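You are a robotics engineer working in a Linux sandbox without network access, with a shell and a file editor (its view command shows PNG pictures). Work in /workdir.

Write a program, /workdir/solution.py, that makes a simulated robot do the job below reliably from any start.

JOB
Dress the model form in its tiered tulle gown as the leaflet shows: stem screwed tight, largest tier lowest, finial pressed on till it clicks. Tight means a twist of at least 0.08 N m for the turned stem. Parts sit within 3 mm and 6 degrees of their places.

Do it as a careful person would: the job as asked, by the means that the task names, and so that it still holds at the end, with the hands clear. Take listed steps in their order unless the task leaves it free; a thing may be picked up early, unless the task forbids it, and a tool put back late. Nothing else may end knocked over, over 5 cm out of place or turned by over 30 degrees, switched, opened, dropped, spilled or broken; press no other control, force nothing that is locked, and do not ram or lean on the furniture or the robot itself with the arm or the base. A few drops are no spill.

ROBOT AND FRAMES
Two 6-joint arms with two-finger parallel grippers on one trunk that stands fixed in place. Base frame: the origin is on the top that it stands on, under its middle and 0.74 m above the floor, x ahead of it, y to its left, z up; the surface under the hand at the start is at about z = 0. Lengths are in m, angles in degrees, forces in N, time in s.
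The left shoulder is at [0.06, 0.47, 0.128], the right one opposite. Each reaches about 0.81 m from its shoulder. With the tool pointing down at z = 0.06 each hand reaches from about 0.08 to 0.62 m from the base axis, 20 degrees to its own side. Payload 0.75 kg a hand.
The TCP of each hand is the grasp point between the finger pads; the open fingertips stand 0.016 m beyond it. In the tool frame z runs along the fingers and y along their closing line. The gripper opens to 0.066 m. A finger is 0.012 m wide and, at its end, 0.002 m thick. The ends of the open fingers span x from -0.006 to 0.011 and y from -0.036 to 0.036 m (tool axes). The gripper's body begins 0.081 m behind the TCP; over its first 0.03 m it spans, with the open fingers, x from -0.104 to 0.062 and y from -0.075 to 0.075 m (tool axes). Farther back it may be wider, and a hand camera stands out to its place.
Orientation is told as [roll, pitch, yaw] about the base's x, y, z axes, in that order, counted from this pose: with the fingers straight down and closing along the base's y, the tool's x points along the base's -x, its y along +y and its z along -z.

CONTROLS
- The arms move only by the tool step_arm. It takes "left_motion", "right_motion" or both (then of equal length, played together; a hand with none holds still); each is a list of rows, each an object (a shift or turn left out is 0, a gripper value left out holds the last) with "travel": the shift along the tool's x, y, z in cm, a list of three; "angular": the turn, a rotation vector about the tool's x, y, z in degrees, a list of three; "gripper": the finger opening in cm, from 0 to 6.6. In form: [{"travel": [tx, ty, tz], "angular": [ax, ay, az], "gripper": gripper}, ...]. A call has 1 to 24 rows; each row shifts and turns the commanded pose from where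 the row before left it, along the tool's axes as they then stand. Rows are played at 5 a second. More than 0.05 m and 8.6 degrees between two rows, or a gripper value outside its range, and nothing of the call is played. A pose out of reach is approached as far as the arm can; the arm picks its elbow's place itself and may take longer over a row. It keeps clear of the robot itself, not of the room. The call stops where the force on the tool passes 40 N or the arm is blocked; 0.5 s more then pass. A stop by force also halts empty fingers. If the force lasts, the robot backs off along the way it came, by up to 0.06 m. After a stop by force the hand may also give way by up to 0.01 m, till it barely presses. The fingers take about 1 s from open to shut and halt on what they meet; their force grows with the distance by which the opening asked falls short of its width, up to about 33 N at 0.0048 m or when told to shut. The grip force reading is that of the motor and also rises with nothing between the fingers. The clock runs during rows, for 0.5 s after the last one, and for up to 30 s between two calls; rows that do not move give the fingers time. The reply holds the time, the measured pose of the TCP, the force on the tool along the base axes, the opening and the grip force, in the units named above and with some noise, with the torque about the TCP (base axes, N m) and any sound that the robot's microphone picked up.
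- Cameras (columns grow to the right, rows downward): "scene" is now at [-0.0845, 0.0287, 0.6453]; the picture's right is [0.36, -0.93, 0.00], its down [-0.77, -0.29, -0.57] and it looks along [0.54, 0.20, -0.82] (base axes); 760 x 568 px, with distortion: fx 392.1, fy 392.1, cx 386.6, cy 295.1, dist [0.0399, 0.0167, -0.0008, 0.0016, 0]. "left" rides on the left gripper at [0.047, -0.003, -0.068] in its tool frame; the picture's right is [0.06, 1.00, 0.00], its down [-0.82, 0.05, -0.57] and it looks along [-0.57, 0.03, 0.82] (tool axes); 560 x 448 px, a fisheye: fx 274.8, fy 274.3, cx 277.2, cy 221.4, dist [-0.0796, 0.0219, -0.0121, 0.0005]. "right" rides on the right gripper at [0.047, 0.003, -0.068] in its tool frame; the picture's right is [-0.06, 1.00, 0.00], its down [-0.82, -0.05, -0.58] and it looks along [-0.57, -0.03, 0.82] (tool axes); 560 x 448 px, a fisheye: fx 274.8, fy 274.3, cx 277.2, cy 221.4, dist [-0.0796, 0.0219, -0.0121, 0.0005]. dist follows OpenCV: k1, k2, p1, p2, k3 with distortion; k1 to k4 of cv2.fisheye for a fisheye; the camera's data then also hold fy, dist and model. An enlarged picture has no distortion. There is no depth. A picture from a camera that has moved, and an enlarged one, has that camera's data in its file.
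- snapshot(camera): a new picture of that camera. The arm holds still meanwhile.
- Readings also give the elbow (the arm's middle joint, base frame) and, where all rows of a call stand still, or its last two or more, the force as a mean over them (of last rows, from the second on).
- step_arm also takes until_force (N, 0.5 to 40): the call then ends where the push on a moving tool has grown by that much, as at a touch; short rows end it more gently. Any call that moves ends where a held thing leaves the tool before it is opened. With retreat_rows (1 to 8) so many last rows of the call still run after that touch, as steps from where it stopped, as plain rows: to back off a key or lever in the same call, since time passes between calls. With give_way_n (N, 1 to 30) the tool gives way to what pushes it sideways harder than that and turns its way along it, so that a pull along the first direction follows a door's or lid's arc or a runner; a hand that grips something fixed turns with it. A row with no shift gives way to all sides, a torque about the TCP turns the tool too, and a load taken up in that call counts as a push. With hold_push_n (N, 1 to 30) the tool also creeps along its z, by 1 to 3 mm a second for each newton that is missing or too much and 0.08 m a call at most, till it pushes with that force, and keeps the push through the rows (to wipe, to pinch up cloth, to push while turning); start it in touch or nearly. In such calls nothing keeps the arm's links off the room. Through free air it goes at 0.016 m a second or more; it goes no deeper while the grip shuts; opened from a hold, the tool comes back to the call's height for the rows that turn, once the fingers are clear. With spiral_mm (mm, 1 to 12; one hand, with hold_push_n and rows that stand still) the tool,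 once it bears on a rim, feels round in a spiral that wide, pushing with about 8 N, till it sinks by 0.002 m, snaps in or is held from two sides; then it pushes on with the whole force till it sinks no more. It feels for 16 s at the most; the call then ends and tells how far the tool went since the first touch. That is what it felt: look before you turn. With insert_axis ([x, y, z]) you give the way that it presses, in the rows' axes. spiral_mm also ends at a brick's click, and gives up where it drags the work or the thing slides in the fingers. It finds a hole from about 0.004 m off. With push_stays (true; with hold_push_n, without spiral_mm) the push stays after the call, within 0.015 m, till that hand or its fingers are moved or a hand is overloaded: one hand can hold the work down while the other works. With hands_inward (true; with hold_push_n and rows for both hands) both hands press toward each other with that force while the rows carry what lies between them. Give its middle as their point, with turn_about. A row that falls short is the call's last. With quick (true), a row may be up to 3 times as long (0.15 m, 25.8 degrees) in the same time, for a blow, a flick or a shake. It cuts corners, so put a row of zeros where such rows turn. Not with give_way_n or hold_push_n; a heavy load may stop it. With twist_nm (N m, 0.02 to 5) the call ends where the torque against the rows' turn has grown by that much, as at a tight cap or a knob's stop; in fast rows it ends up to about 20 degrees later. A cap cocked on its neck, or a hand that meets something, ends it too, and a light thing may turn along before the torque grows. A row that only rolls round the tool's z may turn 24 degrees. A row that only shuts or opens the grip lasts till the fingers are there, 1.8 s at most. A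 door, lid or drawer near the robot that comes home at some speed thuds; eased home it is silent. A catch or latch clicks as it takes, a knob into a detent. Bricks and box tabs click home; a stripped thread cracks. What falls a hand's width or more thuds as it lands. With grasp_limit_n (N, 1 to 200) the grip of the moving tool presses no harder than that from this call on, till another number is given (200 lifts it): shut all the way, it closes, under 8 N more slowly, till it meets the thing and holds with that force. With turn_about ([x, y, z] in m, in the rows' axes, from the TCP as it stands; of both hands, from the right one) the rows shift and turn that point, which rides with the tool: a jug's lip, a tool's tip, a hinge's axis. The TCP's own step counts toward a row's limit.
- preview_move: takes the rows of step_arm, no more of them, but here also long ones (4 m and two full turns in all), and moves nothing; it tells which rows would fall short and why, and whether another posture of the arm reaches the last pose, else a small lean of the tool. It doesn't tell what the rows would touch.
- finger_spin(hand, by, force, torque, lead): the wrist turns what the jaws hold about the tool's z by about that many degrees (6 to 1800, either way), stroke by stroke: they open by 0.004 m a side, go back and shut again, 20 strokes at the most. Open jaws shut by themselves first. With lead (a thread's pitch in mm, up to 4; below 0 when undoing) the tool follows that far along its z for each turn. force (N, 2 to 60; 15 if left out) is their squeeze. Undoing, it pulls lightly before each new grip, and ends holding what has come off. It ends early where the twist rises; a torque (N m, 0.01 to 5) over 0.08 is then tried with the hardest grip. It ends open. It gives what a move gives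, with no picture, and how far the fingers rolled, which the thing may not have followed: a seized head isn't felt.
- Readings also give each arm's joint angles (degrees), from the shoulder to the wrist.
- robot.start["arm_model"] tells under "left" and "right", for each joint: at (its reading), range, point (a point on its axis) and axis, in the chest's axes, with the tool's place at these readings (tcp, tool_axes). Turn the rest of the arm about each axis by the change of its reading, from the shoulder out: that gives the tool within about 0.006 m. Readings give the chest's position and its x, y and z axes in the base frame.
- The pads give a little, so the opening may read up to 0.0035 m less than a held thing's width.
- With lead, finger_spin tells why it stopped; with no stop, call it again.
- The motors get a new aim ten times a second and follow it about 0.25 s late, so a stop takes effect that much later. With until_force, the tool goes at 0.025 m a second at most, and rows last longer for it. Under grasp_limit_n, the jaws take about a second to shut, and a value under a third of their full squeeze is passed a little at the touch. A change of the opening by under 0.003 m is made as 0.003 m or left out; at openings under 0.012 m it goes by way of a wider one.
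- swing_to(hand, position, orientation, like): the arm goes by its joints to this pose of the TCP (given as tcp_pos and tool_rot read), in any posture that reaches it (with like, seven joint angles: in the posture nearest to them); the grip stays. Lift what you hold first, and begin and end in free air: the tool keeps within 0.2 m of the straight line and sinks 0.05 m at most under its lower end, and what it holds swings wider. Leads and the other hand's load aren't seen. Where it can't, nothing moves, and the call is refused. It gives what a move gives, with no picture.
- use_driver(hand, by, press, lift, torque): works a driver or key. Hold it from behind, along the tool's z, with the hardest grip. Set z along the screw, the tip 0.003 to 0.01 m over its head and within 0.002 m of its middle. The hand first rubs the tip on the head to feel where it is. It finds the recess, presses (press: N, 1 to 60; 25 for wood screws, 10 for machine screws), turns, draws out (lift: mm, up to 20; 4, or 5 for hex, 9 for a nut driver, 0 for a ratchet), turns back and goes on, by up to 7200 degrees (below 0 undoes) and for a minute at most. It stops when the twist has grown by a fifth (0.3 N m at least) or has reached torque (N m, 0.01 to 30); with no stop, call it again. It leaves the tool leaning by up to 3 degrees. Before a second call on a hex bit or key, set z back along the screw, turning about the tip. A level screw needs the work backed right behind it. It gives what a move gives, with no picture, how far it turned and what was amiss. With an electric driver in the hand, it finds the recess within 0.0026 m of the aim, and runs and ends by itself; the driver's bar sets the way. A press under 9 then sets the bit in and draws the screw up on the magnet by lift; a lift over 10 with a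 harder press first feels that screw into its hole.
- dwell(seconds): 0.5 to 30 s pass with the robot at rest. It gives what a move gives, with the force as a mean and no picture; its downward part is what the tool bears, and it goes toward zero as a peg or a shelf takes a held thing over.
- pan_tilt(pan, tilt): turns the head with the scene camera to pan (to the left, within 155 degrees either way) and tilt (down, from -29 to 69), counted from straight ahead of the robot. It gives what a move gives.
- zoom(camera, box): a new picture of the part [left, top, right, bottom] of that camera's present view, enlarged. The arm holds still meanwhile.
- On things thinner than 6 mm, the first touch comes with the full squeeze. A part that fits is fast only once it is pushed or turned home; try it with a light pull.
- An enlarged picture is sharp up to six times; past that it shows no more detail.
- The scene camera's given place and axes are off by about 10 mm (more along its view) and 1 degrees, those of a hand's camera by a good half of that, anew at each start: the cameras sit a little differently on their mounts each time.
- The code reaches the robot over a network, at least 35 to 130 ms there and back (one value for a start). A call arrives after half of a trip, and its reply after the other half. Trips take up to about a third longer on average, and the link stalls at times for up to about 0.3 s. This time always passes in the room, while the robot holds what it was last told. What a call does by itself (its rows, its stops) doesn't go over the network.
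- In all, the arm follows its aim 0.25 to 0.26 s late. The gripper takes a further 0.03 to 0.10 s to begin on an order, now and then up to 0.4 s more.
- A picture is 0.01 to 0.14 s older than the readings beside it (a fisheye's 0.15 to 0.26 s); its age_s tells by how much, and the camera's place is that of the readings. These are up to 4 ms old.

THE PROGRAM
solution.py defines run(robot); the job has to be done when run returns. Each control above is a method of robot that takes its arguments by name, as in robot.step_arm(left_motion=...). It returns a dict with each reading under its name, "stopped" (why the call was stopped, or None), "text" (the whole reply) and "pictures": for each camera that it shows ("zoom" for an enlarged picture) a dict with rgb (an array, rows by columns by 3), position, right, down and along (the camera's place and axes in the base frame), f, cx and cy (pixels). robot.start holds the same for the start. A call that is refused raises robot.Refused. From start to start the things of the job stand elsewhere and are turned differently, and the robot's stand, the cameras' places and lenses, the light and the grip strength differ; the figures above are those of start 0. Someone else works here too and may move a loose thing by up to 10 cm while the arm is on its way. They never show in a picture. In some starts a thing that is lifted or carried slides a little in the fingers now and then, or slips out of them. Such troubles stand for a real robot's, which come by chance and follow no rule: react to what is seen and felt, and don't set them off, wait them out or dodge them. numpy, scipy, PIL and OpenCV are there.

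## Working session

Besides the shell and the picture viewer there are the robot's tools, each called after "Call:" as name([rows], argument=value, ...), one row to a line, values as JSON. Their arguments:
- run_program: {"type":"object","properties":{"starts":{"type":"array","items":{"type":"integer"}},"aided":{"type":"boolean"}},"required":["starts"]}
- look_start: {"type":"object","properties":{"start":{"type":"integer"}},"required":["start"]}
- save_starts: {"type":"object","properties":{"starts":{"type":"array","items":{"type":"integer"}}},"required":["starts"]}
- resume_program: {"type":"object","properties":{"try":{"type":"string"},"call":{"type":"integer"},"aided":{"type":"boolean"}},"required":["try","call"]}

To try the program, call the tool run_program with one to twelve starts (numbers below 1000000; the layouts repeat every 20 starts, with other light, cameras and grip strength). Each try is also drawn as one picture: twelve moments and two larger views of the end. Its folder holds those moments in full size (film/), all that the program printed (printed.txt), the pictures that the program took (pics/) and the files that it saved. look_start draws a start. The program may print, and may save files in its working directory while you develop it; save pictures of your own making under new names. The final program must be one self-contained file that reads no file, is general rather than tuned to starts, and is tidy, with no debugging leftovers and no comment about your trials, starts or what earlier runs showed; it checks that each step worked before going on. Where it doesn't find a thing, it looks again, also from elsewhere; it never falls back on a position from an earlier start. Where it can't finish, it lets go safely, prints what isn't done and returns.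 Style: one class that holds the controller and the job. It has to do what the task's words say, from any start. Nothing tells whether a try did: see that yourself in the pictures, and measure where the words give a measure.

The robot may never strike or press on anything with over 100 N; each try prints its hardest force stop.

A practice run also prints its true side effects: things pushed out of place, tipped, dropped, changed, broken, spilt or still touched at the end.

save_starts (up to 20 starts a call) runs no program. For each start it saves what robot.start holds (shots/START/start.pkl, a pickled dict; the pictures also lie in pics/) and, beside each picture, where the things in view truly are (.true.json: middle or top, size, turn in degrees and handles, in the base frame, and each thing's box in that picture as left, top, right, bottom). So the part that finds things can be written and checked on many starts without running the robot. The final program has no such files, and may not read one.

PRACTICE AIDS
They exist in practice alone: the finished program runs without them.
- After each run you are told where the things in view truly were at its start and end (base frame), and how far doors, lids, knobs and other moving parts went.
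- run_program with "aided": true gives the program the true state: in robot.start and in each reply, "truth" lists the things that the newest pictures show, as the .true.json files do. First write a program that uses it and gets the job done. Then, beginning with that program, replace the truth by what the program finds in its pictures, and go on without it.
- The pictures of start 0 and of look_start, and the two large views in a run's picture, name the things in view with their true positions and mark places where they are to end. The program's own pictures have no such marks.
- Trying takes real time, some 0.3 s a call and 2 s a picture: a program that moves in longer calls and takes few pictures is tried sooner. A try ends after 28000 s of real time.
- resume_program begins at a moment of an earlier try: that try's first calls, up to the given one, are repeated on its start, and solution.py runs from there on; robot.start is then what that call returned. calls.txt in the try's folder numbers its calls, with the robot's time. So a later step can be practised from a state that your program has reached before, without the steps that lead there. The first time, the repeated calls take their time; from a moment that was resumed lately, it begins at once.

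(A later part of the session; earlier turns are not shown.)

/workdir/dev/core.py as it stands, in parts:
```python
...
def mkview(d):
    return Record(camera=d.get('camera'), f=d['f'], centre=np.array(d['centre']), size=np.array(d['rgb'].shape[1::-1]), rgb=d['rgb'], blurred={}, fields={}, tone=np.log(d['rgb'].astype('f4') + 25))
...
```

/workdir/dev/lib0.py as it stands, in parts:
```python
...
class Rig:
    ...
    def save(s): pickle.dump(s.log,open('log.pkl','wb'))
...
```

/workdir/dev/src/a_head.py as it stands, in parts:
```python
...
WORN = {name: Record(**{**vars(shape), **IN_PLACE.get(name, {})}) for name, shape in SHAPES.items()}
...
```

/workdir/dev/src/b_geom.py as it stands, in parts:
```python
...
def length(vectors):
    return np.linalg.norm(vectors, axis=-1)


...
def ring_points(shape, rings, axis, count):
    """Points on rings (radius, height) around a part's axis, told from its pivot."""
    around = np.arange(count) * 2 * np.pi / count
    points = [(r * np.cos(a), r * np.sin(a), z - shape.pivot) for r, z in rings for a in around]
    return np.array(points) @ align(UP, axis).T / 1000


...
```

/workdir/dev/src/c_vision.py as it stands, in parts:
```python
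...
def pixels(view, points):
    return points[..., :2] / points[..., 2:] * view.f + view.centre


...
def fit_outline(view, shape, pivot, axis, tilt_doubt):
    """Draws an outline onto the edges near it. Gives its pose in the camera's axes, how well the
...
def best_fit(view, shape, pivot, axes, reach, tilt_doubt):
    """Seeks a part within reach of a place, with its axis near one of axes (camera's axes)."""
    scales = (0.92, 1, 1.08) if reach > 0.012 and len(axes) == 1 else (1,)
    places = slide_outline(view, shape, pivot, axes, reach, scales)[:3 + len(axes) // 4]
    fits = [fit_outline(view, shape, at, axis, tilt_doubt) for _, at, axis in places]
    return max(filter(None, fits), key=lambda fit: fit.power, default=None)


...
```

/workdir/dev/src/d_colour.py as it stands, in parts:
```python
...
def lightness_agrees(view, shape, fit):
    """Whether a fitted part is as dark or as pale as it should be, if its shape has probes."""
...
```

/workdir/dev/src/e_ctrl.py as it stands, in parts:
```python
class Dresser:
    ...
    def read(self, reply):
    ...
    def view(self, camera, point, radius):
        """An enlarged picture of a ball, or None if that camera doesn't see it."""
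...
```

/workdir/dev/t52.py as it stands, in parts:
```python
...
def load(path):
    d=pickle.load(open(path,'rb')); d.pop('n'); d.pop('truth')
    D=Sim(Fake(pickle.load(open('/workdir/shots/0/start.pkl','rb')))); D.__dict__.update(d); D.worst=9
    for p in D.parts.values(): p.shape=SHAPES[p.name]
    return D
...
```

```bash
cd /workdir; cat > /tmp/m.py <<'E'
import sys
from PIL import Image
fs=sys.argv[2:]
ims=[Image.open(f).convert('RGB').resize((400,400)) for f in fs]
n=4
W=Image.new('RGB',(400*min(n,len(ims)),400*((len(ims)+n-1)//n)))
for i,im in enumerate(ims): W.paste(im,(400*(i%n),400*(i//n)))
W.save(sys.argv[1])
E
D=runs/068_start319/fits; python3 /tmp/m.py /tmp/a.png $D/1146_left_choker.jpg $D/1148_left_choker.jpg $D/1154_left_choker.jpg $D/1156_left_choker.jpg $D/1146_left_choker.raw.webp $D/1148_left_choker.raw.webp $D/1154_left_choker.raw.webp $D/1156_left_choker.raw.webp; cat dev/src/c_vision.py | sed -n 1,190p
```

```text
# ---------------------------------------------------------------------------------- outlines
def camera_axes(picture):
    return np.array([picture['right'], picture['down'], picture['along']]).T


def lens_pixel(picture, point):
    """Where a point, given in the camera's axes, lies in a picture that isn't enlarged."""
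    k = picture['dist']
    off = length(point[:2]) + 1e-9
    if picture['model'] == 'fisheye':
        t = np.arctan2(off, point[2])
        radius = t * (1 + k[0] * t ** 2 + k[1] * t ** 4 + k[2] * t ** 6 + k[3] * t ** 8)
    else:
        t = off / max(point[2], 1e-3)
        radius = t * (1 + k[0] * t ** 2 + k[1] * t ** 4)
    return point[:2] / off * radius * picture['f'] + [picture['cx'], picture['cy']]


def pixels(view, points):
    return points[..., :2] / points[..., 2:] * view.f + view.centre


def visible(shape, points, eye):
    """Which points of a turned part no band of its profile hides from the eye (part's axes)."""
    r, z = np.array([row[:2] for row in shape.profile], float).T
    rise = np.where(abs(np.diff(z)) < 1e-3, 1e-3, np.diff(z))
    slope = np.diff(r) / rise
    ray = unit(eye - points)
    radius, growth = r[:-1] + slope * (points[:, 2:] - z[:-1]), slope * ray[:, 2:]
    a = np.sum(ray[:, :2] ** 2, 1, keepdims=True) - growth ** 2
    b = np.sum(points[:, :2] * ray[:, :2], 1, keepdims=True) - radius * growth
    c = np.sum(points[:, :2] ** 2, 1, keepdims=True) - radius ** 2
    square = b * b - a * c
    hidden = np.zeros(len(points), bool)
    for sign in (1, -1):
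        far = (sign * np.sqrt(np.maximum(square, 0)) - b) / np.where(abs(a) < 1e-12, 1e-12, a)
        share = (points[:, 2:] + far * ray[:, 2:] - z[:-1]) / rise
        hidden |= ((square > 0) & (far > 0.4) & (share >= 0) & (share <= 1)).any(1)
    return ~hidden


def outline(shape, eye, step):
    """Rows (point, tangent, is a ring) along the lines that a part shows, in its own axes (mm)."""
    lines = []
    circles = [(r, z, 0) for r, z, marks in shape.profile if 'r' in marks]
    for r, z, ring in circles + [(r, z, 1) for r, z in shape.rings]:
        count = int(np.clip(2 * np.pi * r / step, 12, 90))
        a = (np.arange(count) + 0.5) * 2 * np.pi / count
        lines.append(np.broadcast_arrays(r * np.cos(a), r * np.sin(a), z,
                                         -np.sin(a), np.cos(a), 0, ring))
    for (r1, z1, marks), (r2, z2, _) in zip(shape.profile, shape.profile[1:]):
        if 's' not in marks or z1 == z2:
            continue
        cos = (r1 + (r2 - r1) / (z2 - z1) * (eye[2] - z1)) / eye[0]
        if abs(cos) < 1:
            count = max(1, int(np.hypot(r2 - r1, z2 - z1) / step))
            share = (np.arange(count) + 0.5) / count
            r, z = r1 + (r2 - r1) * share, z1 + (z2 - z1) * share
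            for sin in np.sqrt(1 - cos ** 2) * np.array([1, -1]):
                lines.append(np.broadcast_arrays(r * cos, r * sin, z, (r2 - r1) * cos,
                                                 (r2 - r1) * sin, z2 - z1, 0))
    rows = np.hstack(lines).T
    return rows[visible(shape, rows[:, :3], eye)]


def trace(view, shape, pivot, axis, spacing):
    """The outline in a view: points (camera's axes), pixels, normals and which are rings."""
    base = pivot - axis * shape.pivot / 1000
    across = unit(base @ axis * axis - base + 1e-9)
    axes = np.c_[across, np.cross(axis, across), axis]
    rows = outline(shape, -base @ axes * 1000, max(spacing * pivot[2] * 1000 / view.f, 0.6))
    points = base + rows[:, :3] @ axes.T / 1000
    at = pixels(view, points)
    along = unit(pixels(view, points + unit(rows[:, 3:6]) @ axes.T * 1e-5) - at)
    keep = (at > 3).all(1) & (at < view.size - 4).all(1) & (points[:, 2] > 0.01)
    return points[keep], at[keep], (along[:, ::-1] * [1, -1])[keep], rows[keep, 6] > 0


def edges_across(view, at, normals, rings, reach, blur, line_width):
    """Offsets along each normal at which an edge (or a bright line) lies, and their strengths."""
    if blur not in view.blurred:
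        view.blurred[blur] = cv2.GaussianBlur(view.tone, (0, 0), blur)
    step = blur / 1.5
    k, count = max(1, round(line_width / step)), int(reach / step)
    offsets = np.arange(-count - k, count + k + 1) * step
    tone = 0
    for aside in (-2, 0, 2):
        start = at + aside * normals[:, ::-1] * [-1, 1]
        spots = (start[:, None] + offsets[:, None] * normals[:, None]).astype('f4')
        tone = tone + cv2.remap(view.blurred[blur], spots, None, cv2.INTER_LINEAR,
                                borderMode=cv2.BORDER_REPLICATE) / 3
    end = len(offsets) - k
    edge = length(tone[:, k + 1:end + 1] - tone[:, k - 1:end - 1]) * 1.875
    grey = tone.mean(2)
    left, right = grey[:, k:-k] - grey[:, :-2 * k], grey[:, k:-k] - grey[:, 2 * k:]
    line = np.where(np.minimum(left, right) > 0, 0.85 * (left + right), 0)
    strength = np.where(rings[:, None], line, edge)
    a, b, c = strength[:, :-2], strength[:, 1:-1], strength[:, 2:]
    peak = (b > a) & (b >= c) & (b > 0.035)
    exact = offsets[k + 1:-k - 1] + step * 0.5 * (a - c) / np.minimum(a - 2 * b + c, -1e-9)
    return np.where(peak, exact, 0), np.where(peak, b / (b + 0.15), 0)


def edge_field(view, shrink):
    """The direction of the edges in a shrunk view, as cosine and sine of twice its angle."""
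    if shrink not in view.fields:
        small = cv2.resize(view.tone, None, fx=shrink, fy=shrink, interpolation=cv2.INTER_AREA)
        small = cv2.GaussianBlur(small, (0, 0), 0.8)
        dx, dy = cv2.Sobel(small, cv2.CV_32F, 1, 0) / 8, cv2.Sobel(small, cv2.CV_32F, 0, 1) / 8
        xx, yy, xy = (dx * dx).sum(2), (dy * dy).sum(2), (dx * dy).sum(2)
        field = np.dstack([xx - yy, 2 * xy]) / (xx + yy + 4e-4)[..., None]
        view.fields[shrink] = cv2.GaussianBlur(field, (0, 0), 1)
    return view.fields[shrink]


def slide_outline(view, shape, pivot, axes, reach, scales=(1,)):
    """Slides outlines over a view; gives (score, pivot, axis) of the best places, best first."""
    shrink = min(1, pivot[2] / view.f / 0.0005)
    n = int(reach / pivot[2] * view.f * shrink) + 1
    field = np.pad(edge_field(view, shrink), ((n, n + 1), (n, n + 1), (0, 0)))
    found = []
    for axis in axes:
        for scale in scales:
            _, at, normals, _ = trace(view, shape, pivot * scale, axis, 2 / shrink)
            if len(at) < 10:
                continue
            nx, ny = normals.T.astype('f4')
            cells = np.round((at + 0.5) * shrink - 0.5).astype(int)
            score = sum(field[y:y + 2 * n + 1, x:x + 2 * n + 1] @ weight for (x, y), weight
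                        in zip(cells, np.c_[nx * nx - ny * ny, 2 * nx * ny])) / len(at)
            for _ in range(2):
                y, x = np.unravel_index(score.argmax(), score.shape)
                shift = np.array([x - n, y - n, 0]) / shrink * pivot[2] / view.f
                found.append((score[y, x], (pivot + shift) * scale, axis))
                score[max(0, y - 4):y + 5, max(0, x - 4):x + 5] = -1
    return sorted(found, key=lambda place: -place[0])


def fit_outline(view, shape, pivot, axis, tilt_doubt):
    """Draws an outline onto the edges near it. Gives its pose in the camera's axes, how well the
    edges back it (power) and how firmly they fix it (information), or None."""
    first_pivot, first_axis = pivot, axis
    prior = np.repeat([0.01, tilt_doubt], 3) ** -2.0
    mm = view.f / pivot[2] / 1000
    widths = max(mm, 2) * 0.7 ** np.arange(12)
    for width in [*widths[widths > 0.7], 0.7, 0.7]:
        points, at, normals, rings = trace(view, shape, pivot, axis, 6)
        if len(points) < 12:
            return None
        offsets, strengths = edges_across(view, at, normals, rings, 3 * width + 2,
                                          1 + (width > 4.5), max(0.7 * mm, 2))
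        pull = np.c_[normals, -np.sum(normals * points[:, :2], 1) / points[:, 2]]
        pull *= view.f / points[:, 2:]
        slopes = np.c_[pull, np.cross(points - pivot, pull)]
        back = np.r_[first_pivot - pivot, np.cross(axis, first_axis)]
        step = np.zeros(6)
        for _ in range(3):
            votes = strengths * np.exp(-0.5 * ((offsets - (slopes @ step)[:, None]) / width) ** 2)
            total = votes.sum(1)
            weighted = slopes.T * total / (total + 0.1) / max(width, 1) ** 2 / 4
            information = weighted @ slopes
            aims = (votes * offsets).sum(1) / (total + 1e-9)
            step = np.linalg.solve(information + np.diag(prior), weighted @ aims + prior * back)
        pivot, axis = pivot + step[:3], spin(step[3:]) @ axis
    near = abs(offsets - (slopes @ step)[:, None]) < max(1, 0.12 * mm)
    return Record(pivot=pivot, axis=axis, power=(strengths * near).max(1).mean(),
                  information=information)


def best_fit(view, shape, pivot, axes, reach, tilt_doubt):
    """Seeks a part within reach of a place, with its axis near one of axes (camera's axes)."""
    scales = (0.92, 1, 1.08) if reach > 0.012 and len(axes) == 1 else (1,)
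    places = slide_outline(view, shape, pivot, axes, reach, scales)[:3 + len(axes) // 4]
    fits = [fit_outline(view, shape, at, axis, tilt_doubt) for _, at, axis in places]
    return max(filter(None, fits), key=lambda fit: fit.power, default=None)


def fit_weights(fit):
    """Two directions across the fitted axis, and the matrix that turns a miss of the pivot and
    a tilt about these directions into standard deviations."""
    across = align(UP, fit.axis)[:, :2]
    pick = np.block([[np.eye(3), np.zeros((3, 3))], [np.zeros((2, 3)), across.T]])
    spread = pick @ np.linalg.inv(fit.information + np.eye(6)) @ pick.T
    spread += np.diag([3e-4, 3e-4, 3e-4, 0.005, 0.005]) ** 2
    spread[:3, :3] += np.outer(fit.pivot, fit.pivot) * 0.004 ** 2
    return across, np.linalg.cholesky(np.linalg.inv(spread)).T
```

View /tmp/a.png

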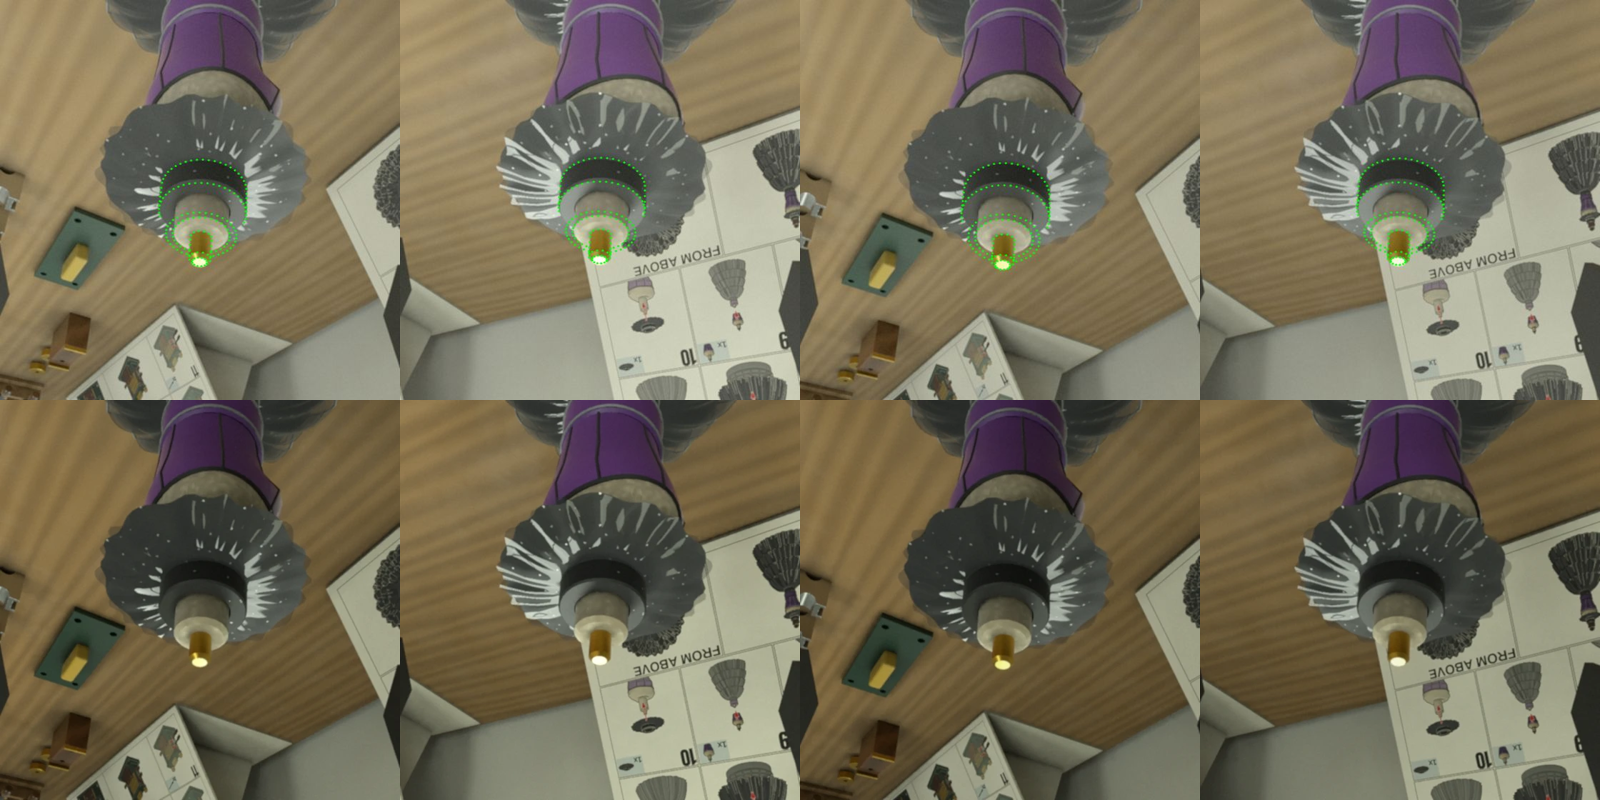

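```bash
cd /workdir; cat dev/full.py | head -120; grep -n "lightness_agrees" -B22 -A12 dev/src/e_ctrl.py; ls runs/*/fits/*_choker.raw.webp | wc -l; cat dev/build.sh
```

```text
@guard
def run(robot):
    D = Dev(robot); D.dress(); D.say('END cpu', round(time.process_time()))
183-    def fit_in(self, view, shape, pivot, axes, reach, tilt_doubt):
184-        """Seeks a part in a view, within reach of a place and with its axis near one of axes."""
185-        axes = np.atleast_2d(axes)
186-        if abs(axes[:, 2].mean()) < 0.5:
187-            shape = LYING.get(shape.label, shape)
188-        fit = best_fit(view, shape, (pivot - view.place) @ view.axes, axes @ view.axes, reach,
189-                       tilt_doubt)
190-        if fit:
191-            fit.camera, fit.reading = view.camera, view.reading
192-        return fit
193-
194-    def sight(self, camera, shape, pivot, axis, reach=0.008, tilt_doubt=0.05):
195-        """Measures a part that should be near a pose. None if it isn't there."""
196-        for search in [reach] + [0.005] * (reach > 0.025):
197-            view = self.view(camera, pivot, shape.ball / 1000 + search)
198-            fit = view and self.fit_in(view, shape, pivot, axis, search, tilt_doubt)
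199-            if not fit or fit.power < 0.27:
200-                return None
201-            pivot, axis = self.seen_pose(fit)
202-        if (shape.mouth and camera != 'scene' and self.arms[camera].calibrated
203-                and pivot[2] < resting_height(shape, axis) - 0.007):
204-            return None  # the tiers have the same hub, and this one is a smaller tier's
205:        return fit if fit.power > 0.33 and lightness_agrees(view, shape, fit) else None
206-
207-    # ------------------------------------------------------------------------------ room
208-    def obstacles(self, but=()):
209-        """Cylinders around the robot's body and the parts that stand about."""
210-        held = [arm.load.part for arm in self.arms.values() if arm.load]
211-        cylinders = list(BODY)
212-        for part in self.parts.values():
213-            if not part.lost and part not in [*held, *but]:
214-                cylinders += hull_cylinders(part.shape, part.pivot, part.axis)
215-        return cylinders
216-
217-    def outside(self, points):
1852
#!/bin/bash
# build.sh [experiment.py]  -> solution.py
cd /workdir
if [ -n "$1" ]; then cat dev/src/[a-y]_*.py dev/harness.py "$1" > solution.py; else cat dev/src/[a-z]_*.py > solution.py; fi
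python3 -c "import ast;ast.parse(open('/workdir/solution.py').read())" && wc -l solution.py
```

```bash
cd /workdir; cat dev/harness.py; cat dev/core.py; sed -n 140,183p dev/src/e_ctrl.py
```

```text
# ================================================================== DEV HARNESS
import pickle, time, sys, os, traceback, builtins
sys.path.insert(0, '/workdir/dev')
import vis
np.set_printoptions(precision=3, suppress=True, linewidth=200)
LOGF = None
def log(*a):
    global LOGF
    if LOGF is None: LOGF = open('dev.log', 'a')
    builtins.print(*a, file=LOGF, flush=True)
def mm(v): return np.round(np.asarray(v) * 1000, 1)
class Counted:
    def __init__(s, robot, n=0):
        s.r = robot; s.n = n; s.start = robot.start; s.Refused = robot.Refused; s.truth = {}; s.t = 0; s.last = None; s.cap = n + 2000; s.t0 = time.time()
        s.take(robot.start)
    def take(s, d):
        for t in d.get('truth', []) or []:
            if t['name'] in vis.NAMES: s.truth[vis.NAMES[t['name']]] = dict(t, n=s.n)
        if 'time_s' in d: s.t = d['time_s']; s.last = d
    def __getattr__(s, k):
        f = getattr(s.r, k)
        def g(**kw):
            if s.n > s.cap or time.time() - s.t0 > 1800: raise RuntimeError('harness cap')
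            d = f(**kw); s.n += 1; s.take(d)
            extra = [l for l in d['text'].split('\n') if l and not l.startswith(('time_s', 'left_', 'right_', 'chest', 'head pan', 'left joints allow', 'right joints allow', 'stops so far'))]
            if extra and k not in ('zoom', 'snapshot', 'preview_move'): log(f'   [{s.n}] {k} NOTE', ' | '.join(extra)[:400])
            return d
        return g
class Dev(Dresser):
    quiet = False
    def __init__(self, robot, state=None):
        if state:
            d = pickle.load(open(state, 'rb')); n = d.pop('n'); tr = d.pop('truth')
            super().__init__(Record(start=pickle.load(open('/workdir/shots/0/start.pkl', 'rb'))))
            self.__dict__.update(d)
            self.robot = Counted(robot, n); self.robot.truth = {**tr, **self.robot.truth}
            if 'left_tcp_pos' in robot.start: self.read(robot.start)
            for p in self.parts.values(): p.shape = SHAPES[p.name]
            for a in self.arms.values(): a.__dict__.setdefault('snags', [])
            if 'ground' not in d: self.ground = self.area.points
        else:
            super().__init__(Counted(robot))
        globals()['print'] = lambda *a: (self.say('PRINT', *a), builtins.print(*a))
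    def say(self, *a): log(f'[{self.robot.n} t={self.robot.t:.0f}]', *a)
    def checkpoint(self, tag):
        d = {k: v for k, v in self.__dict__.items() if k != 'robot'}; d['n'] = self.robot.n; d['truth'] = self.robot.truth
        os.makedirs('states', exist_ok=True)
        pickle.dump(d, open(f'states/{self.robot.n}.pkl', 'wb')); self.say('CHECKPOINT', tag)
    def step(self):
        self.read(self.robot.dwell(seconds=0.5)); self.checkpoint(self.next_part().name); return super().step()
    def guesses(self, views, part, tilt):
        self.quiet = True
        try: G = super().guesses(views, part, tilt)
        finally: self.quiet = False
        if G: self.say('  guesses', part.name, tilt, [(round(1000 * g.merit), mm(self.resting_pose(part, g.fit)[0]).round().tolist()) for g in sorted(G, key=lambda g: -g.merit)[:2]])
        return G
    def survey(self, camera, points, radius):
        V = super().survey(camera, points, radius); os.makedirs('fits', exist_ok=True)
        for k, v in enumerate(V):
            tag = f'fits/{self.robot.n - len(V) + 1 + k:04d}_{camera}_survey'
            cv2.imwrite(tag + '.jpg', v.rgb[..., ::-1], [1, 93])
            pickle.dump(dict(view=dict(camera=v.camera, reading=v.reading, f=v.f, centre=v.centre, size=v.size), pose=(v.place, v.axes)), open(tag + '.pkl', 'wb'))
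        return V
    def fit_in(self, view, shape, pivot, axes, reach, tilt_doubt):
        fit = super().fit_in(view, shape, pivot, axes, reach, tilt_doubt)
        if self.quiet: return fit
        name = [k for k, s in SHAPES.items() if s.label == shape.label][0]
        im = (255 * (view.rgb / 255.) ** 0.7).astype('u1')
        if fit:
            p, a = self.seen_pose(fit)
            self.say(f'  fit {view.camera} {name} r{1000*reach:.0f} pw {fit.power:.2f} at', mm(p), 'mv', mm(p - pivot), f'tilt {np.degrees(angle_between(a, UP)):.1f} dt {np.degrees(angle_between(a, np.array(axes)).min()):.1f}')
            for u in trace(view, shape, fit.pivot, fit.axis, 8)[1]: cv2.circle(im, tuple((u * 16).round().astype(int).tolist()), 14, (0, 255, 0), -1, cv2.LINE_AA, 4)
        else: self.say(f'  fit {view.camera} {name} NONE')
        os.makedirs('fits', exist_ok=True); tag = f'fits/{self.robot.n:04d}_{view.camera}_{name}'
        cv2.imwrite(tag + '.jpg', im[..., ::-1], [1, 80])
        cv2.imwrite(tag + '.raw.webp', view.rgb[..., ::-1], [cv2.IMWRITE_WEBP_QUALITY, 90, ])
        pickle.dump(dict(view=dict(camera=view.camera, reading=view.reading, f=view.f, centre=view.centre, size=view.size), pose=self.camera_pose(view.camera, view.reading), name=name, worn=shape is WORN[name], pivot=pivot, axes=axes, reach=reach, tilt_doubt=tilt_doubt, fit=fit and vars(fit), truth=self.robot.truth.get(name)), open(tag + '.pkl', 'wb'))
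        return fit
    def calibrate_arm(self, arm):
        super().calibrate_arm(arm)
        for c, e in self.errors.items(): self.say(' errors', c, np.round(e / DOUBT_UNITS, 1).tolist())
    def plan(self, part, *a, **k):
        m = super().plan(part, *a, **k); lean = lambda x: np.degrees(np.arctan2(-x[2, 0], -x[2, 2])).round()
        self.say('MOVE', part.name, m.side, 'from', mm(part.pivot).round(), 'FORM' if m.final else 'to', mm(m.pivot).round(), 'lean', lean(m.take), lean(m.put), 'END' * int(m.slant == ENDWISE), 'SKEW' * int(m.skew[0, 0] < 0.999)); return m
    def pick(self, part, move):
        arm = super().pick(part, move); state(self, arm, 'picked'); return arm
    def settle(self, arm, tcp, axes, within):
        rows = []
        def follow(arm, path, **kw):
            r = Dev.follow(self, arm, path, **kw); t, a = self.tool_pose(arm.side); x = mm(t - tcp + PINCH * (a - axes)[:, 2])
            rows.append(f"{x[0]},{x[1]},{x[2]}:{r[arm.side + '_mean force'][2]:.0f}"); return r
        old = self.__dict__.get('follow'); self.follow = follow
        try: super().settle(arm, tcp, axes, within)
        finally:
            del self.follow
            if old: self.follow = old
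            if len(rows) > 3 or any(int(r.split(':')[1]) > 7 for r in rows): self.say('   settle', mm(within), 'z', mm(tcp[2] - PINCH), ' '.join(rows))
    def follow(self, arm, path, **kw):
        q0, a0, s0 = arm.joints, arm.aim, arm.sag; r = super().follow(arm, path, **kw)
        with open('moves.txt', 'a') as f: f.write(' '.join(f'{v:.5f}' for v in np.r_[self.robot.n, arm.side == 'left', bool(arm.load), len(path), q0, a0, s0, path[-1], arm.aim, arm.joints, r.get(arm.side + '_mean force', r[arm.side + '_force'])]) + '\n')
        return r
    def lower(self, arm, tcp, axes, depth, play):
        rows = []; load = arm.load; mouth = on_axis(load.part.shape, load.pivot, load.axis, load.part.shape.mouth); res = 'exc'
        def follow(arm, path, **kw):
            r = Dev.follow(self, arm, path, **kw); t, a = self.tool_pose(arm.side); x = mm(t + a @ mouth - tcp - axes @ mouth)
            rows.append(f"{x[0]},{x[1]},{x[2]}:{r[arm.side + '_mean force'][2]:.1f}"); return r
        self.follow = follow
        try: res = super().lower(arm, tcp, axes, depth, play)
        finally:
            del self.follow
            self.say('LOWER', load.part.name, 'left', mm(res) if isinstance(res, float) else res, ' '.join(rows))
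        return res
    def roll(self, arm, angle, lead=0):
        T = super().roll(arm, angle, lead); self.rolls = getattr(self, 'rolls', []) + [f'{100*T:.0f}' if lead else '|']; return T
    def stroke(self, arm, end):
        R = self.robot; dw = R.__getattr__('dwell')
        def dwell(**k):
            d = dw(**k); self.rolls.append(f"({100 * d[arm.side + '_ft_torque'][2]:.0f})"); return d
        R.dwell = dwell
        try: return super().stroke(arm, end)
        finally: del R.dwell; self.rolls.append(f"<F{R.last[arm.side + '_force'][2]:.0f} ff{R.last[arm.side + '_finger_force']:.0f}>")
    def screw(self, part):
        self.rolls = []; self.read(self.robot.dwell(seconds=0.5)); self.checkpoint('screw')
        try: return super().screw(part)
        finally: self.say('SCREW', ' '.join(self.rolls))
    def press(self, part):
        rows = []; self.read(self.robot.dwell(seconds=0.5)); self.checkpoint('press')
        def follow(arm, path, **kw):
            r = Dev.follow(self, arm, path, **kw)
            if arm.width < 0.025: rows.append(f"{mm(self.tool_pose(arm.side)[0][2])}:{r.get(arm.side + '_mean force', [0, 0, 0])[2]:.0f}:w{mm(arm.width)}")
            return r
        self.follow = follow
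        try: return super().press(part)
        finally: del self.follow; self.say('PRESS', ' '.join(rows))
    def put_on(self, part):
        super().put_on(part); self.say('DONE', part.name, mm(part.pivot), self.robot.truth.get(part.name, {}).get('centre'))
def state(D, arm, tag='', ref=None):
    tcp, axes = D.tool_pose(arm.side); r = D.robot.last; s = arm.side
    F = np.array(r.get(s + '_mean force', r[s + '_force'])); x = ''
    if arm.load: x = f'load {mm(on_axis(arm.load.part.shape, arm.load.pivot, arm.load.axis, arm.load.part.shape.grip))}'
    D.say(tag, x, 'F', F, 'w', mm(arm.width), 'ff', r[s + '_finger_force'])
def shot(D, cam, point, rad, tag):
    v = D.view(cam, point, rad)
    if v: os.makedirs('fits', exist_ok=True); cv2.imwrite(f'fits/{D.robot.n:04d}_{cam}_{tag}.jpg', (255 * (v.rgb[..., ::-1] / 255.) ** 0.7).astype('u1'))
def guard(f):
    def g(robot):
        try: f(robot)
        except Exception: log(traceback.format_exc()); builtins.print(traceback.format_exc()[-500:])
    return g
import glob
exec(''.join(open(_f).read() for _f in sorted(glob.glob('/workdir/dev/src/[a-y]_*.py'))))
np.set_printoptions(precision=3, suppress=True, linewidth=200)
def mkview(d):
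    return Record(camera=d.get('camera'), f=d['f'], centre=np.array(d['centre']), size=np.array(d['rgb'].shape[1::-1]), rgb=d['rgb'], blurred={}, fields={}, tone=np.log(d['rgb'].astype('f4') + 25))
def drawfit(view, shape, pivot, axis, z=1, im=None):
    if im is None: im = cv2.resize((255 * (view.rgb / 255.) ** 0.7).astype('u1'), None, fx=z, fy=z, interpolation=cv2.INTER_CUBIC)
    for u in trace(view, shape, pivot, axis, 8)[1]: cv2.circle(im, tuple((((u + .5) * z - .5) * 16).round().astype(int).tolist()), 14, (0, 255, 0), -1, cv2.LINE_AA, 4)
    return im
    def note(self, part, fit):
        """Takes over where a part was seen. One that stands upright also serves as a landmark."""
        pivot, axis = self.resting_pose(part, fit)
        height = self.level(part, UP)
        standing = axis[2] > np.cos(15 * DEG)
        if all(arm.calibrated for arm in self.arms.values()):
            standing &= abs(pivot[2] - height) < 0.005
            if length(pivot - part.pivot) > 0.004:
                part.mark = None
        if part.lost or not standing:
            part.mark = None
        part.fit, part.lost = fit, False
        if standing:
            if part.mark is None:
                part.mark = len(self.marks)
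                doubt = 0.0005 if part in self.tower[1:] else 0.0002
                self.marks.append(Record(place=pivot, height=height, doubt=doubt))
            fit.mark = part.mark
            fit.across, fit.weights = fit_weights(fit)
            self.sightings.append(fit)
        self.calibrate()

    # ------------------------------------------------------------------------------ looking
    def view(self, camera, point, radius):
        """An enlarged picture of a ball, or None if that camera doesn't see it."""
        place, axes = self.camera_pose(camera)
        lens, local = self.lenses[camera], undo(axes, point - place)
        size = np.array(lens['rgb'].shape[1::-1])
        middle = lens_pixel(lens, local)
        if local[2] < 0.03 or (middle < 15).any() or (middle > size - 15).any():
            return None
        across = align(UP, unit(local))[:, :2].T * radius
        half = np.max([abs(lens_pixel(lens, local + way) - middle) for way in across], 0)
        half = size * np.clip((half / size).max(), 1 / 12, 0.49)
        middle = np.clip(middle, half, size - half)
        box = np.r_[middle - half, middle + half].astype(int).tolist()
        picture = self.robot.zoom(camera=camera, box=box)['pictures']['zoom']
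        rgb, reading = picture['rgb'], self.camera_reading(camera, picture)
        place, axes = self.camera_pose(camera, reading)
        return Record(camera=camera, reading=reading, place=place, axes=axes, f=picture['f'],
                      centre=np.array([picture['cx'], picture['cy']]), rgb=rgb, blurred={},
                      fields={}, size=np.array(rgb.shape[1::-1]), tone=np.log(rgb + np.float32(25)))

    def fit_in(self, view, shape, pivot, axes, reach, tilt_doubt):
```

```bash
cd /workdir; cat > /tmp/ch.py <<'E'
exec(open('/workdir/dev/core.py').read())
import pickle, os
from multiprocessing import Pool
def probe(view, shape, fit, ring):
    points = fit.pivot + ring_points(shape, [ring], fit.axis, 24)
    spots = pixels(view, points[length(points).argsort()[:12]]).astype('f4')
    return np.median(cv2.remap(view.tone, spots[None], None, cv2.INTER_LINEAR)[0], 0)
def job(f):
    try: d = pickle.load(open(f, 'rb'))
    except Exception as e: return None
    if not d.get('worn') or not d['fit'] or not os.path.exists(f[:-4] + '.raw.webp'): return None
    rgb = cv2.imread(f[:-4] + '.raw.webp')[..., ::-1]
    v = mkview(dict(d['view'], rgb=rgb)); place, axes = d['pose']
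    name = d['name']; sh = WORN[name]
    fit = best_fit(v, sh, (d['pivot'] - place) @ axes, np.atleast_2d(d['axes']) @ axes, d['reach'], d['tilt_doubt'])
    if not fit: return None
    # the other reading of the same view
    other = 'ruff' if name == 'choker' else 'choker'
    dz = (-7.6 if name == 'choker' else 7.6) / 1000
    ofit = fit_outline(v, WORN[other], fit.pivot + dz * fit.axis, fit.axis, 0.05)
    cf = fit if name == 'choker' else ofit
    if cf is None: return None
    rings = [(11.3, 2), (11.3, 4), (11, 6), (10, 7.5), (8.8, 8.1), (5, 8.7), (12.1, -4)]
    return dict(f=f, name=name, cam=v.camera, power=fit.power, opower=ofit.power if ofit else 0, z=(place + axes @ fit.pivot)[2], tones=np.array([probe(v, WORN['choker'], cf, r) for r in rings]), agrees=lightness_agrees(v, sh, fit))
fs = sorted(glob.glob('runs/0[4-6]*/fits/*_choker.pkl') + glob.glob('runs/0[4-6]*/fits/*_ruff.pkl'))
cv2.setNumThreads(1)
with Pool(os.cpu_count()) as p: R = [r for r in p.map(job, fs, 8) if r]
pickle.dump(R, open('/tmp/ch.pkl', 'wb')); print(len(fs), len(R))
E
nproc; time OMP_NUM_THREADS=1 OPENBLAS_NUM_THREADS=1 python3 /tmp/ch.py
```

```text
2
2606 939
real	0m36.400s
user	1m5.805s
sys	0m2.683s
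```

```bash
cd /workdir; cat > /tmp/ch2.py <<'E'
import pickle, numpy as np
np.set_printoptions(precision=2, suppress=True, linewidth=200)
R = pickle.load(open('/tmp/ch.pkl', 'rb'))
R = [r for r in R if r['power'] > 0.3]
for cam in ('hand', 'scene'):
  for name in ('choker', 'ruff'):
    S = [r for r in R if r['name'] == name and (r['cam'] == 'scene') == (cam == 'scene')]
    T = np.array([r['tones'] for r in S]); g = T.mean(2)
    print(cam, name, len(S))
    q = [0, 1, 5, 25, 50, 75, 95, 99, 100]
    print('  dpower(choker-ruff)', np.percentile([(r['power'] - r['opower']) * (1 if name == 'choker' else -1) for r in S], q))
    for k in range(5): print('  ring', k, np.percentile(g[:, k] - g[:, 5], q), ' r-b', np.percentile((T[:, k, 0] - T[:, k, 2]) - (T[:, 5, 0] - T[:, 5, 2]), q))
S = [r for r in R if r['name'] == 'choker']
S.sort(key=lambda r: r['tones'][0].mean() - r['tones'][5].mean())
for r in S[:60]:
    g = r['tones'].mean(1); print(r['f'][5:], f"{r['power']:.2f} {r['opower']:.2f}", g[[0,1,2,3,4,6]] - g[5], r['agrees'])
E
python3 /tmp/ch2.py
```

```text
hand choker 261
  dpower(choker-ruff) [-0.19 -0.18 -0.1  -0.01  0.03  0.06  0.1   0.14  0.14]
  ring 0 [-0.97 -0.89 -0.65 -0.03  0.05  0.15  0.3   0.36  0.38]  r-b [-0.2  -0.19 -0.16 -0.09 -0.06 -0.05 -0.03 -0.02  0.  ]
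  ring 1 [-0.92 -0.84 -0.6  -0.25 -0.1   0.15  0.32  0.37  0.45]  r-b [-0.22 -0.18 -0.12 -0.09 -0.06 -0.03  0.    0.02  0.03]
  ring 2 [-0.83 -0.79 -0.48  0.11  0.19  0.26  0.35  0.4   0.59]  r-b [-0.18 -0.16 -0.12 -0.09 -0.07 -0.04 -0.03 -0.02  0.01]
  ring 3 [-0.68 -0.64 -0.42  0.26  0.3   0.34  0.4   0.49  0.6 ]  r-b [-0.14 -0.12 -0.11 -0.1  -0.09 -0.07 -0.05  0.01  0.04]
  ring 4 [-0.65 -0.58 -0.44  0.41  0.45  0.51  0.64  0.75  0.81]  r-b [-0.2  -0.2  -0.17 -0.13 -0.11 -0.1  -0.05  0.02  0.09]
hand ruff 301
  dpower(choker-ruff) [-0.24 -0.23 -0.19 -0.13 -0.1  -0.06 -0.02  0.    0.04]
  ring 0 [-1.24 -1.13 -0.91 -0.79 -0.72 -0.45  0.08  0.31  0.37]  r-b [-0.23 -0.22 -0.21 -0.19 -0.18 -0.09  0.21  0.24  0.26]
  ring 1 [-1.25 -1.15 -0.89 -0.78 -0.71 -0.46  0.1   0.31  0.39]  r-b [-0.23 -0.22 -0.21 -0.19 -0.17 -0.09  0.22  0.28  0.3 ]
  ring 2 [-1.25 -1.15 -0.9  -0.79 -0.71 -0.46  0.08  0.35  0.44]  r-b [-0.23 -0.23 -0.21 -0.19 -0.17 -0.09  0.23  0.27  0.27]
  ring 3 [-1.26 -1.13 -0.87 -0.72 -0.61 -0.45  0.04  0.44  0.46]  r-b [-0.23 -0.22 -0.21 -0.19 -0.16 -0.09  0.24  0.27  0.28]
  ring 4 [-1.2  -1.01 -0.8  -0.62 -0.47 -0.35 -0.09  0.36  0.43]  r-b [-0.22 -0.2  -0.19 -0.13 -0.06 -0.02  0.18  0.22  0.23]
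scene choker 235
  dpower(choker-ruff) [-0.12 -0.04 -0.02  0.02  0.06  0.08  0.11  0.13  0.14]
  ring 0 [-0.88 -0.24 -0.17 -0.11 -0.07 -0.01  0.01  0.08  0.14]  r-b [-0.17 -0.13 -0.12 -0.09 -0.07 -0.06 -0.03 -0.02 -0.01]
  ring 1 [-0.64 -0.26 -0.2  -0.15 -0.12 -0.09 -0.01  0.11  0.14]  r-b [-0.12 -0.11 -0.1  -0.08 -0.06 -0.04 -0.02 -0.01  0.  ]
  ring 2 [-0.63 -0.04 -0.02  0.05  0.1   0.17  0.24  0.26  0.31]  r-b [-0.18 -0.12 -0.11 -0.09 -0.07 -0.06 -0.05 -0.04 -0.01]
  ring 3 [-0.46  0.2   0.24  0.28  0.3   0.33  0.36  0.38  0.38]  r-b [-0.16 -0.13 -0.12 -0.1  -0.09 -0.08 -0.07 -0.06 -0.05]
  ring 4 [-0.45  0.22  0.31  0.35  0.37  0.39  0.41  0.42  0.48]  r-b [-0.2  -0.19 -0.15 -0.11 -0.1  -0.09 -0.08 -0.04  0.02]
scene ruff 129
  dpower(choker-ruff) [-0.18 -0.17 -0.15 -0.11 -0.09 -0.07 -0.05 -0.03 -0.03]
  ring 0 [-0.86 -0.84 -0.83 -0.76 -0.73 -0.68 -0.59 -0.55 -0.55]  r-b [-0.21 -0.21 -0.21 -0.19 -0.18 -0.17 -0.16 -0.15 -0.13]
  ring 1 [-0.91 -0.91 -0.88 -0.72 -0.68 -0.65 -0.59 -0.58 -0.56]  r-b [-0.2  -0.19 -0.18 -0.15 -0.12 -0.1  -0.06 -0.03 -0.02]
  ring 2 [-0.84 -0.82 -0.76 -0.61 -0.58 -0.53 -0.5  -0.47 -0.46]  r-b [-0.2  -0.2  -0.19 -0.16 -0.13 -0.1  -0.03 -0.02  0.01]
  ring 3 [-0.63 -0.6  -0.57 -0.53 -0.5  -0.46 -0.41 -0.37 -0.36]  r-b [-0.17 -0.13 -0.12 -0.1  -0.08 -0.04  0.    0.03  0.04]
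  ring 4 [-0.54 -0.51 -0.49 -0.46 -0.43 -0.4  -0.32 -0.25 -0.25]  r-b [-0.1  -0.09 -0.06 -0.02  0.01  0.03  0.06  0.07  0.09]
062_start307/fits/1038_right_choker.pkl 0.38 0.51 [-0.97 -0.79 -0.81 -0.66 -0.54 -1.16] False
040_start97/fits/0588_left_choker.pkl 0.43 0.54 [-0.9  -0.89 -0.83 -0.64 -0.54 -1.07] False
044_start123/fits/0720_left_choker.pkl 0.46 0.59 [-0.89 -0.92 -0.83 -0.64 -0.65 -1.12] False
040_start80/fits/0813_left_choker.pkl 0.42 0.54 [-0.88 -0.88 -0.77 -0.68 -0.64 -1.04] False
047_start150/fits/0719_scene_choker.pkl 0.39 0.45 [-0.88 -0.53 -0.19  0.1  -0.11 -1.25] False
044_start129/fits/0773_right_choker.pkl 0.42 0.59 [-0.87 -0.82 -0.75 -0.49 -0.5  -1.17] False
062_start307/fits/1041_left_choker.pkl 0.39 0.58 [-0.85 -0.8  -0.65 -0.58 -0.58 -1.3 ] False
045_start129/fits/0620_left_choker.pkl 0.37 0.46 [-0.83 -0.8  -0.65 -0.61 -0.56 -1.19] False
044_start123/fits/0718_left_choker.pkl 0.40 0.59 [-0.75 -0.7  -0.56 -0.46 -0.58 -1.26] False
068_start319/fits/1154_left_choker.pkl 0.39 0.52 [-0.74 -0.72 -0.49 -0.46 -0.47 -1.1 ] False
068_start319/fits/1146_left_choker.pkl 0.35 0.54 [-0.74 -0.68 -0.49 -0.42 -0.44 -1.11] False
045_start129/fits/0618_left_choker.pkl 0.40 0.51 [-0.73 -0.65 -0.45 -0.46 -0.48 -1.21] False
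068_start319/fits/1152_scene_choker.pkl 0.41 0.53 [-0.73 -0.64 -0.63 -0.46 -0.45 -1.19] False
044_start129/fits/0770_left_choker.pkl 0.39 0.49 [-0.7  -0.67 -0.54 -0.47 -0.46 -1.23] False
047_start150/fits/0721_left_choker.pkl 0.48 0.46 [-0.69 -0.21  0.18  0.28  0.51 -1.06] False
040_start80/fits/0811_left_choker.pkl 0.44 0.55 [-0.65 -0.58 -0.52 -0.46 -0.44 -1.21] False
040_start97/fits/0586_left_choker.pkl 0.42 0.55 [-0.65 -0.6  -0.48 -0.45 -0.51 -1.29] False
068_start318/fits/0668_left_choker.pkl 0.44 0.55 [-0.61 -0.61 -0.49 -0.42 -0.38 -1.08] False
068_start318/fits/0666_left_choker.pkl 0.39 0.54 [-0.58 -0.51 -0.47 -0.42 -0.41 -1.24] False
068_start319/fits/1156_left_choker.pkl 0.37 0.51 [-0.43 -0.48 -0.42 -0.42 -0.46 -1.25] True
068_start319/fits/1148_left_choker.pkl 0.40 0.49 [-0.41 -0.44 -0.39 -0.42 -0.44 -1.25] True
047_start150/fits/0723_left_choker.pkl 0.40 0.37 [-0.35 -0.05  0.29  0.48 -0.02 -0.92] True
047_start150/fits/0716_left_choker.pkl 0.45 0.48 [-0.3   0.06  0.37  0.5   0.42 -0.97] True
059_start187/fits/0806_scene_choker.pkl 0.59 0.51 [-0.26 -0.14  0.01  0.26  0.39 -1.25] True
048_start155/fits/0629_left_choker.pkl 0.41 0.36 [-0.22 -0.2  -0.03  0.18  0.36 -1.18] True
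041_start109/fits/0610_scene_choker.pkl 0.52 0.47 [-0.21 -0.13  0.07  0.36  0.38 -1.15] True
045_start137/fits/0640_left_choker.pkl 0.52 0.45 [-0.2  -0.17  0.04  0.24  0.45 -1.03] True
047_start150/fits/0750_left_choker.pkl 0.32 0.38 [-0.2   0.03  0.33  0.44  0.57 -0.83] True
049_start166/fits/0678_left_choker.pkl 0.35 0.35 [-0.2  -0.02  0.15  0.23  0.41 -0.92] True
062_start309/fits/0762_scene_choker.pkl 0.56 0.49 [-0.19 -0.19 -0.02  0.32  0.39 -1.18] True
047_start172/fits/0744_scene_choker.pkl 0.56 0.48 [-0.18 -0.16 -0.03  0.31  0.37 -1.21] True
047_start172/fits/0664_scene_choker.pkl 0.57 0.50 [-0.18 -0.15 -0.04  0.29  0.33 -1.25] True
062_start306/fits/1013_scene_choker.pkl 0.43 0.41 [-0.18 -0.07  0.06  0.19  0.37 -1.15] True
047_start172/fits/0724_scene_choker.pkl 0.59 0.51 [-0.18 -0.19 -0.03  0.27  0.36 -1.22] True
047_start150/fits/0760_left_choker.pkl 0.37 0.35 [-0.18  0.09  0.37  0.57  0.64 -0.72] True
049_start166/fits/0681_scene_choker.pkl 0.49 0.42 [-0.17 -0.14  0.12  0.34  0.42 -1.13] True
047_start172/fits/0749_scene_choker.pkl 0.57 0.51 [-0.17 -0.18 -0.04  0.29  0.37 -1.22] True
047_start172/fits/0699_scene_choker.pkl 0.60 0.50 [-0.17 -0.2  -0.01  0.29  0.37 -1.22] True
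047_start172/fits/0734_scene_choker.pkl 0.59 0.49 [-0.17 -0.2  -0.03  0.27  0.36 -1.23] True
040_start82/fits/0790_left_choker.pkl 0.52 0.48 [-0.17 -0.13  0.11  0.3   0.37 -1.16] True
057_start180/fits/0983_scene_choker.pkl 0.59 0.55 [-0.17 -0.12  0.05  0.21  0.24 -1.18] True
045_start132/fits/0969_scene_choker.pkl 0.53 0.43 [-0.17 -0.17  0.02  0.24  0.35 -1.2 ] True
047_start172/fits/0654_scene_choker.pkl 0.58 0.50 [-0.17 -0.18 -0.04  0.29  0.37 -1.21] True
045_start137/fits/0643_scene_choker.pkl 0.53 0.48 [-0.17 -0.2   0.01  0.24  0.3  -1.26] True
047_start172/fits/0659_scene_choker.pkl 0.59 0.50 [-0.17 -0.19 -0.02  0.29  0.37 -1.24] True
047_start172/fits/0669_scene_choker.pkl 0.60 0.49 [-0.17 -0.17 -0.01  0.28  0.37 -1.22] True
047_start172/fits/0709_scene_choker.pkl 0.58 0.48 [-0.16 -0.17  0.    0.3   0.38 -1.21] True
045_start137/fits/0840_scene_choker.pkl 0.52 0.47 [-0.16 -0.25  0.05  0.25  0.32 -1.18] True
047_start172/fits/0739_scene_choker.pkl 0.58 0.49 [-0.16 -0.16 -0.02  0.31  0.38 -1.22] True
052_start181/fits/0548_scene_choker.pkl 0.51 0.47 [-0.16 -0.04  0.12  0.32  0.37 -1.08] True
040_start85/fits/0838_left_choker.pkl 0.40 0.43 [-0.16 -0.25  0.1   0.26  0.35 -1.11] True
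041_start114/fits/0894_scene_choker.pkl 0.50 0.49 [-0.16 -0.08  0.    0.3   0.31 -1.14] True
062_start309/fits/0697_scene_choker.pkl 0.59 0.49 [-0.16 -0.15  0.01  0.29  0.39 -1.22] True
047_start172/fits/0689_scene_choker.pkl 0.54 0.48 [-0.16 -0.17 -0.04  0.31  0.34 -1.23] True
047_start172/fits/0719_scene_choker.pkl 0.58 0.49 [-0.15 -0.18 -0.03  0.3   0.37 -1.23] True
047_start172/fits/0714_scene_choker.pkl 0.57 0.49 [-0.15 -0.18 -0.02  0.31  0.38 -1.19] True
052_start185/fits/0836_left_choker.pkl 0.36 0.41 [-0.15 -0.4   0.07  0.26  0.38 -1.19] True
044_start129/fits/0862_scene_choker.pkl 0.53 0.49 [-0.15 -0.13  0.02  0.28  0.39 -1.2 ] True
045_start129/fits/0657_scene_choker.pkl 0.52 0.44 [-0.15 -0.14  0.02  0.28  0.36 -1.19] True
047_start172/fits/0694_scene_choker.pkl 0.59 0.51 [-0.15 -0.16  0.    0.31  0.37 -1.2 ] True
```

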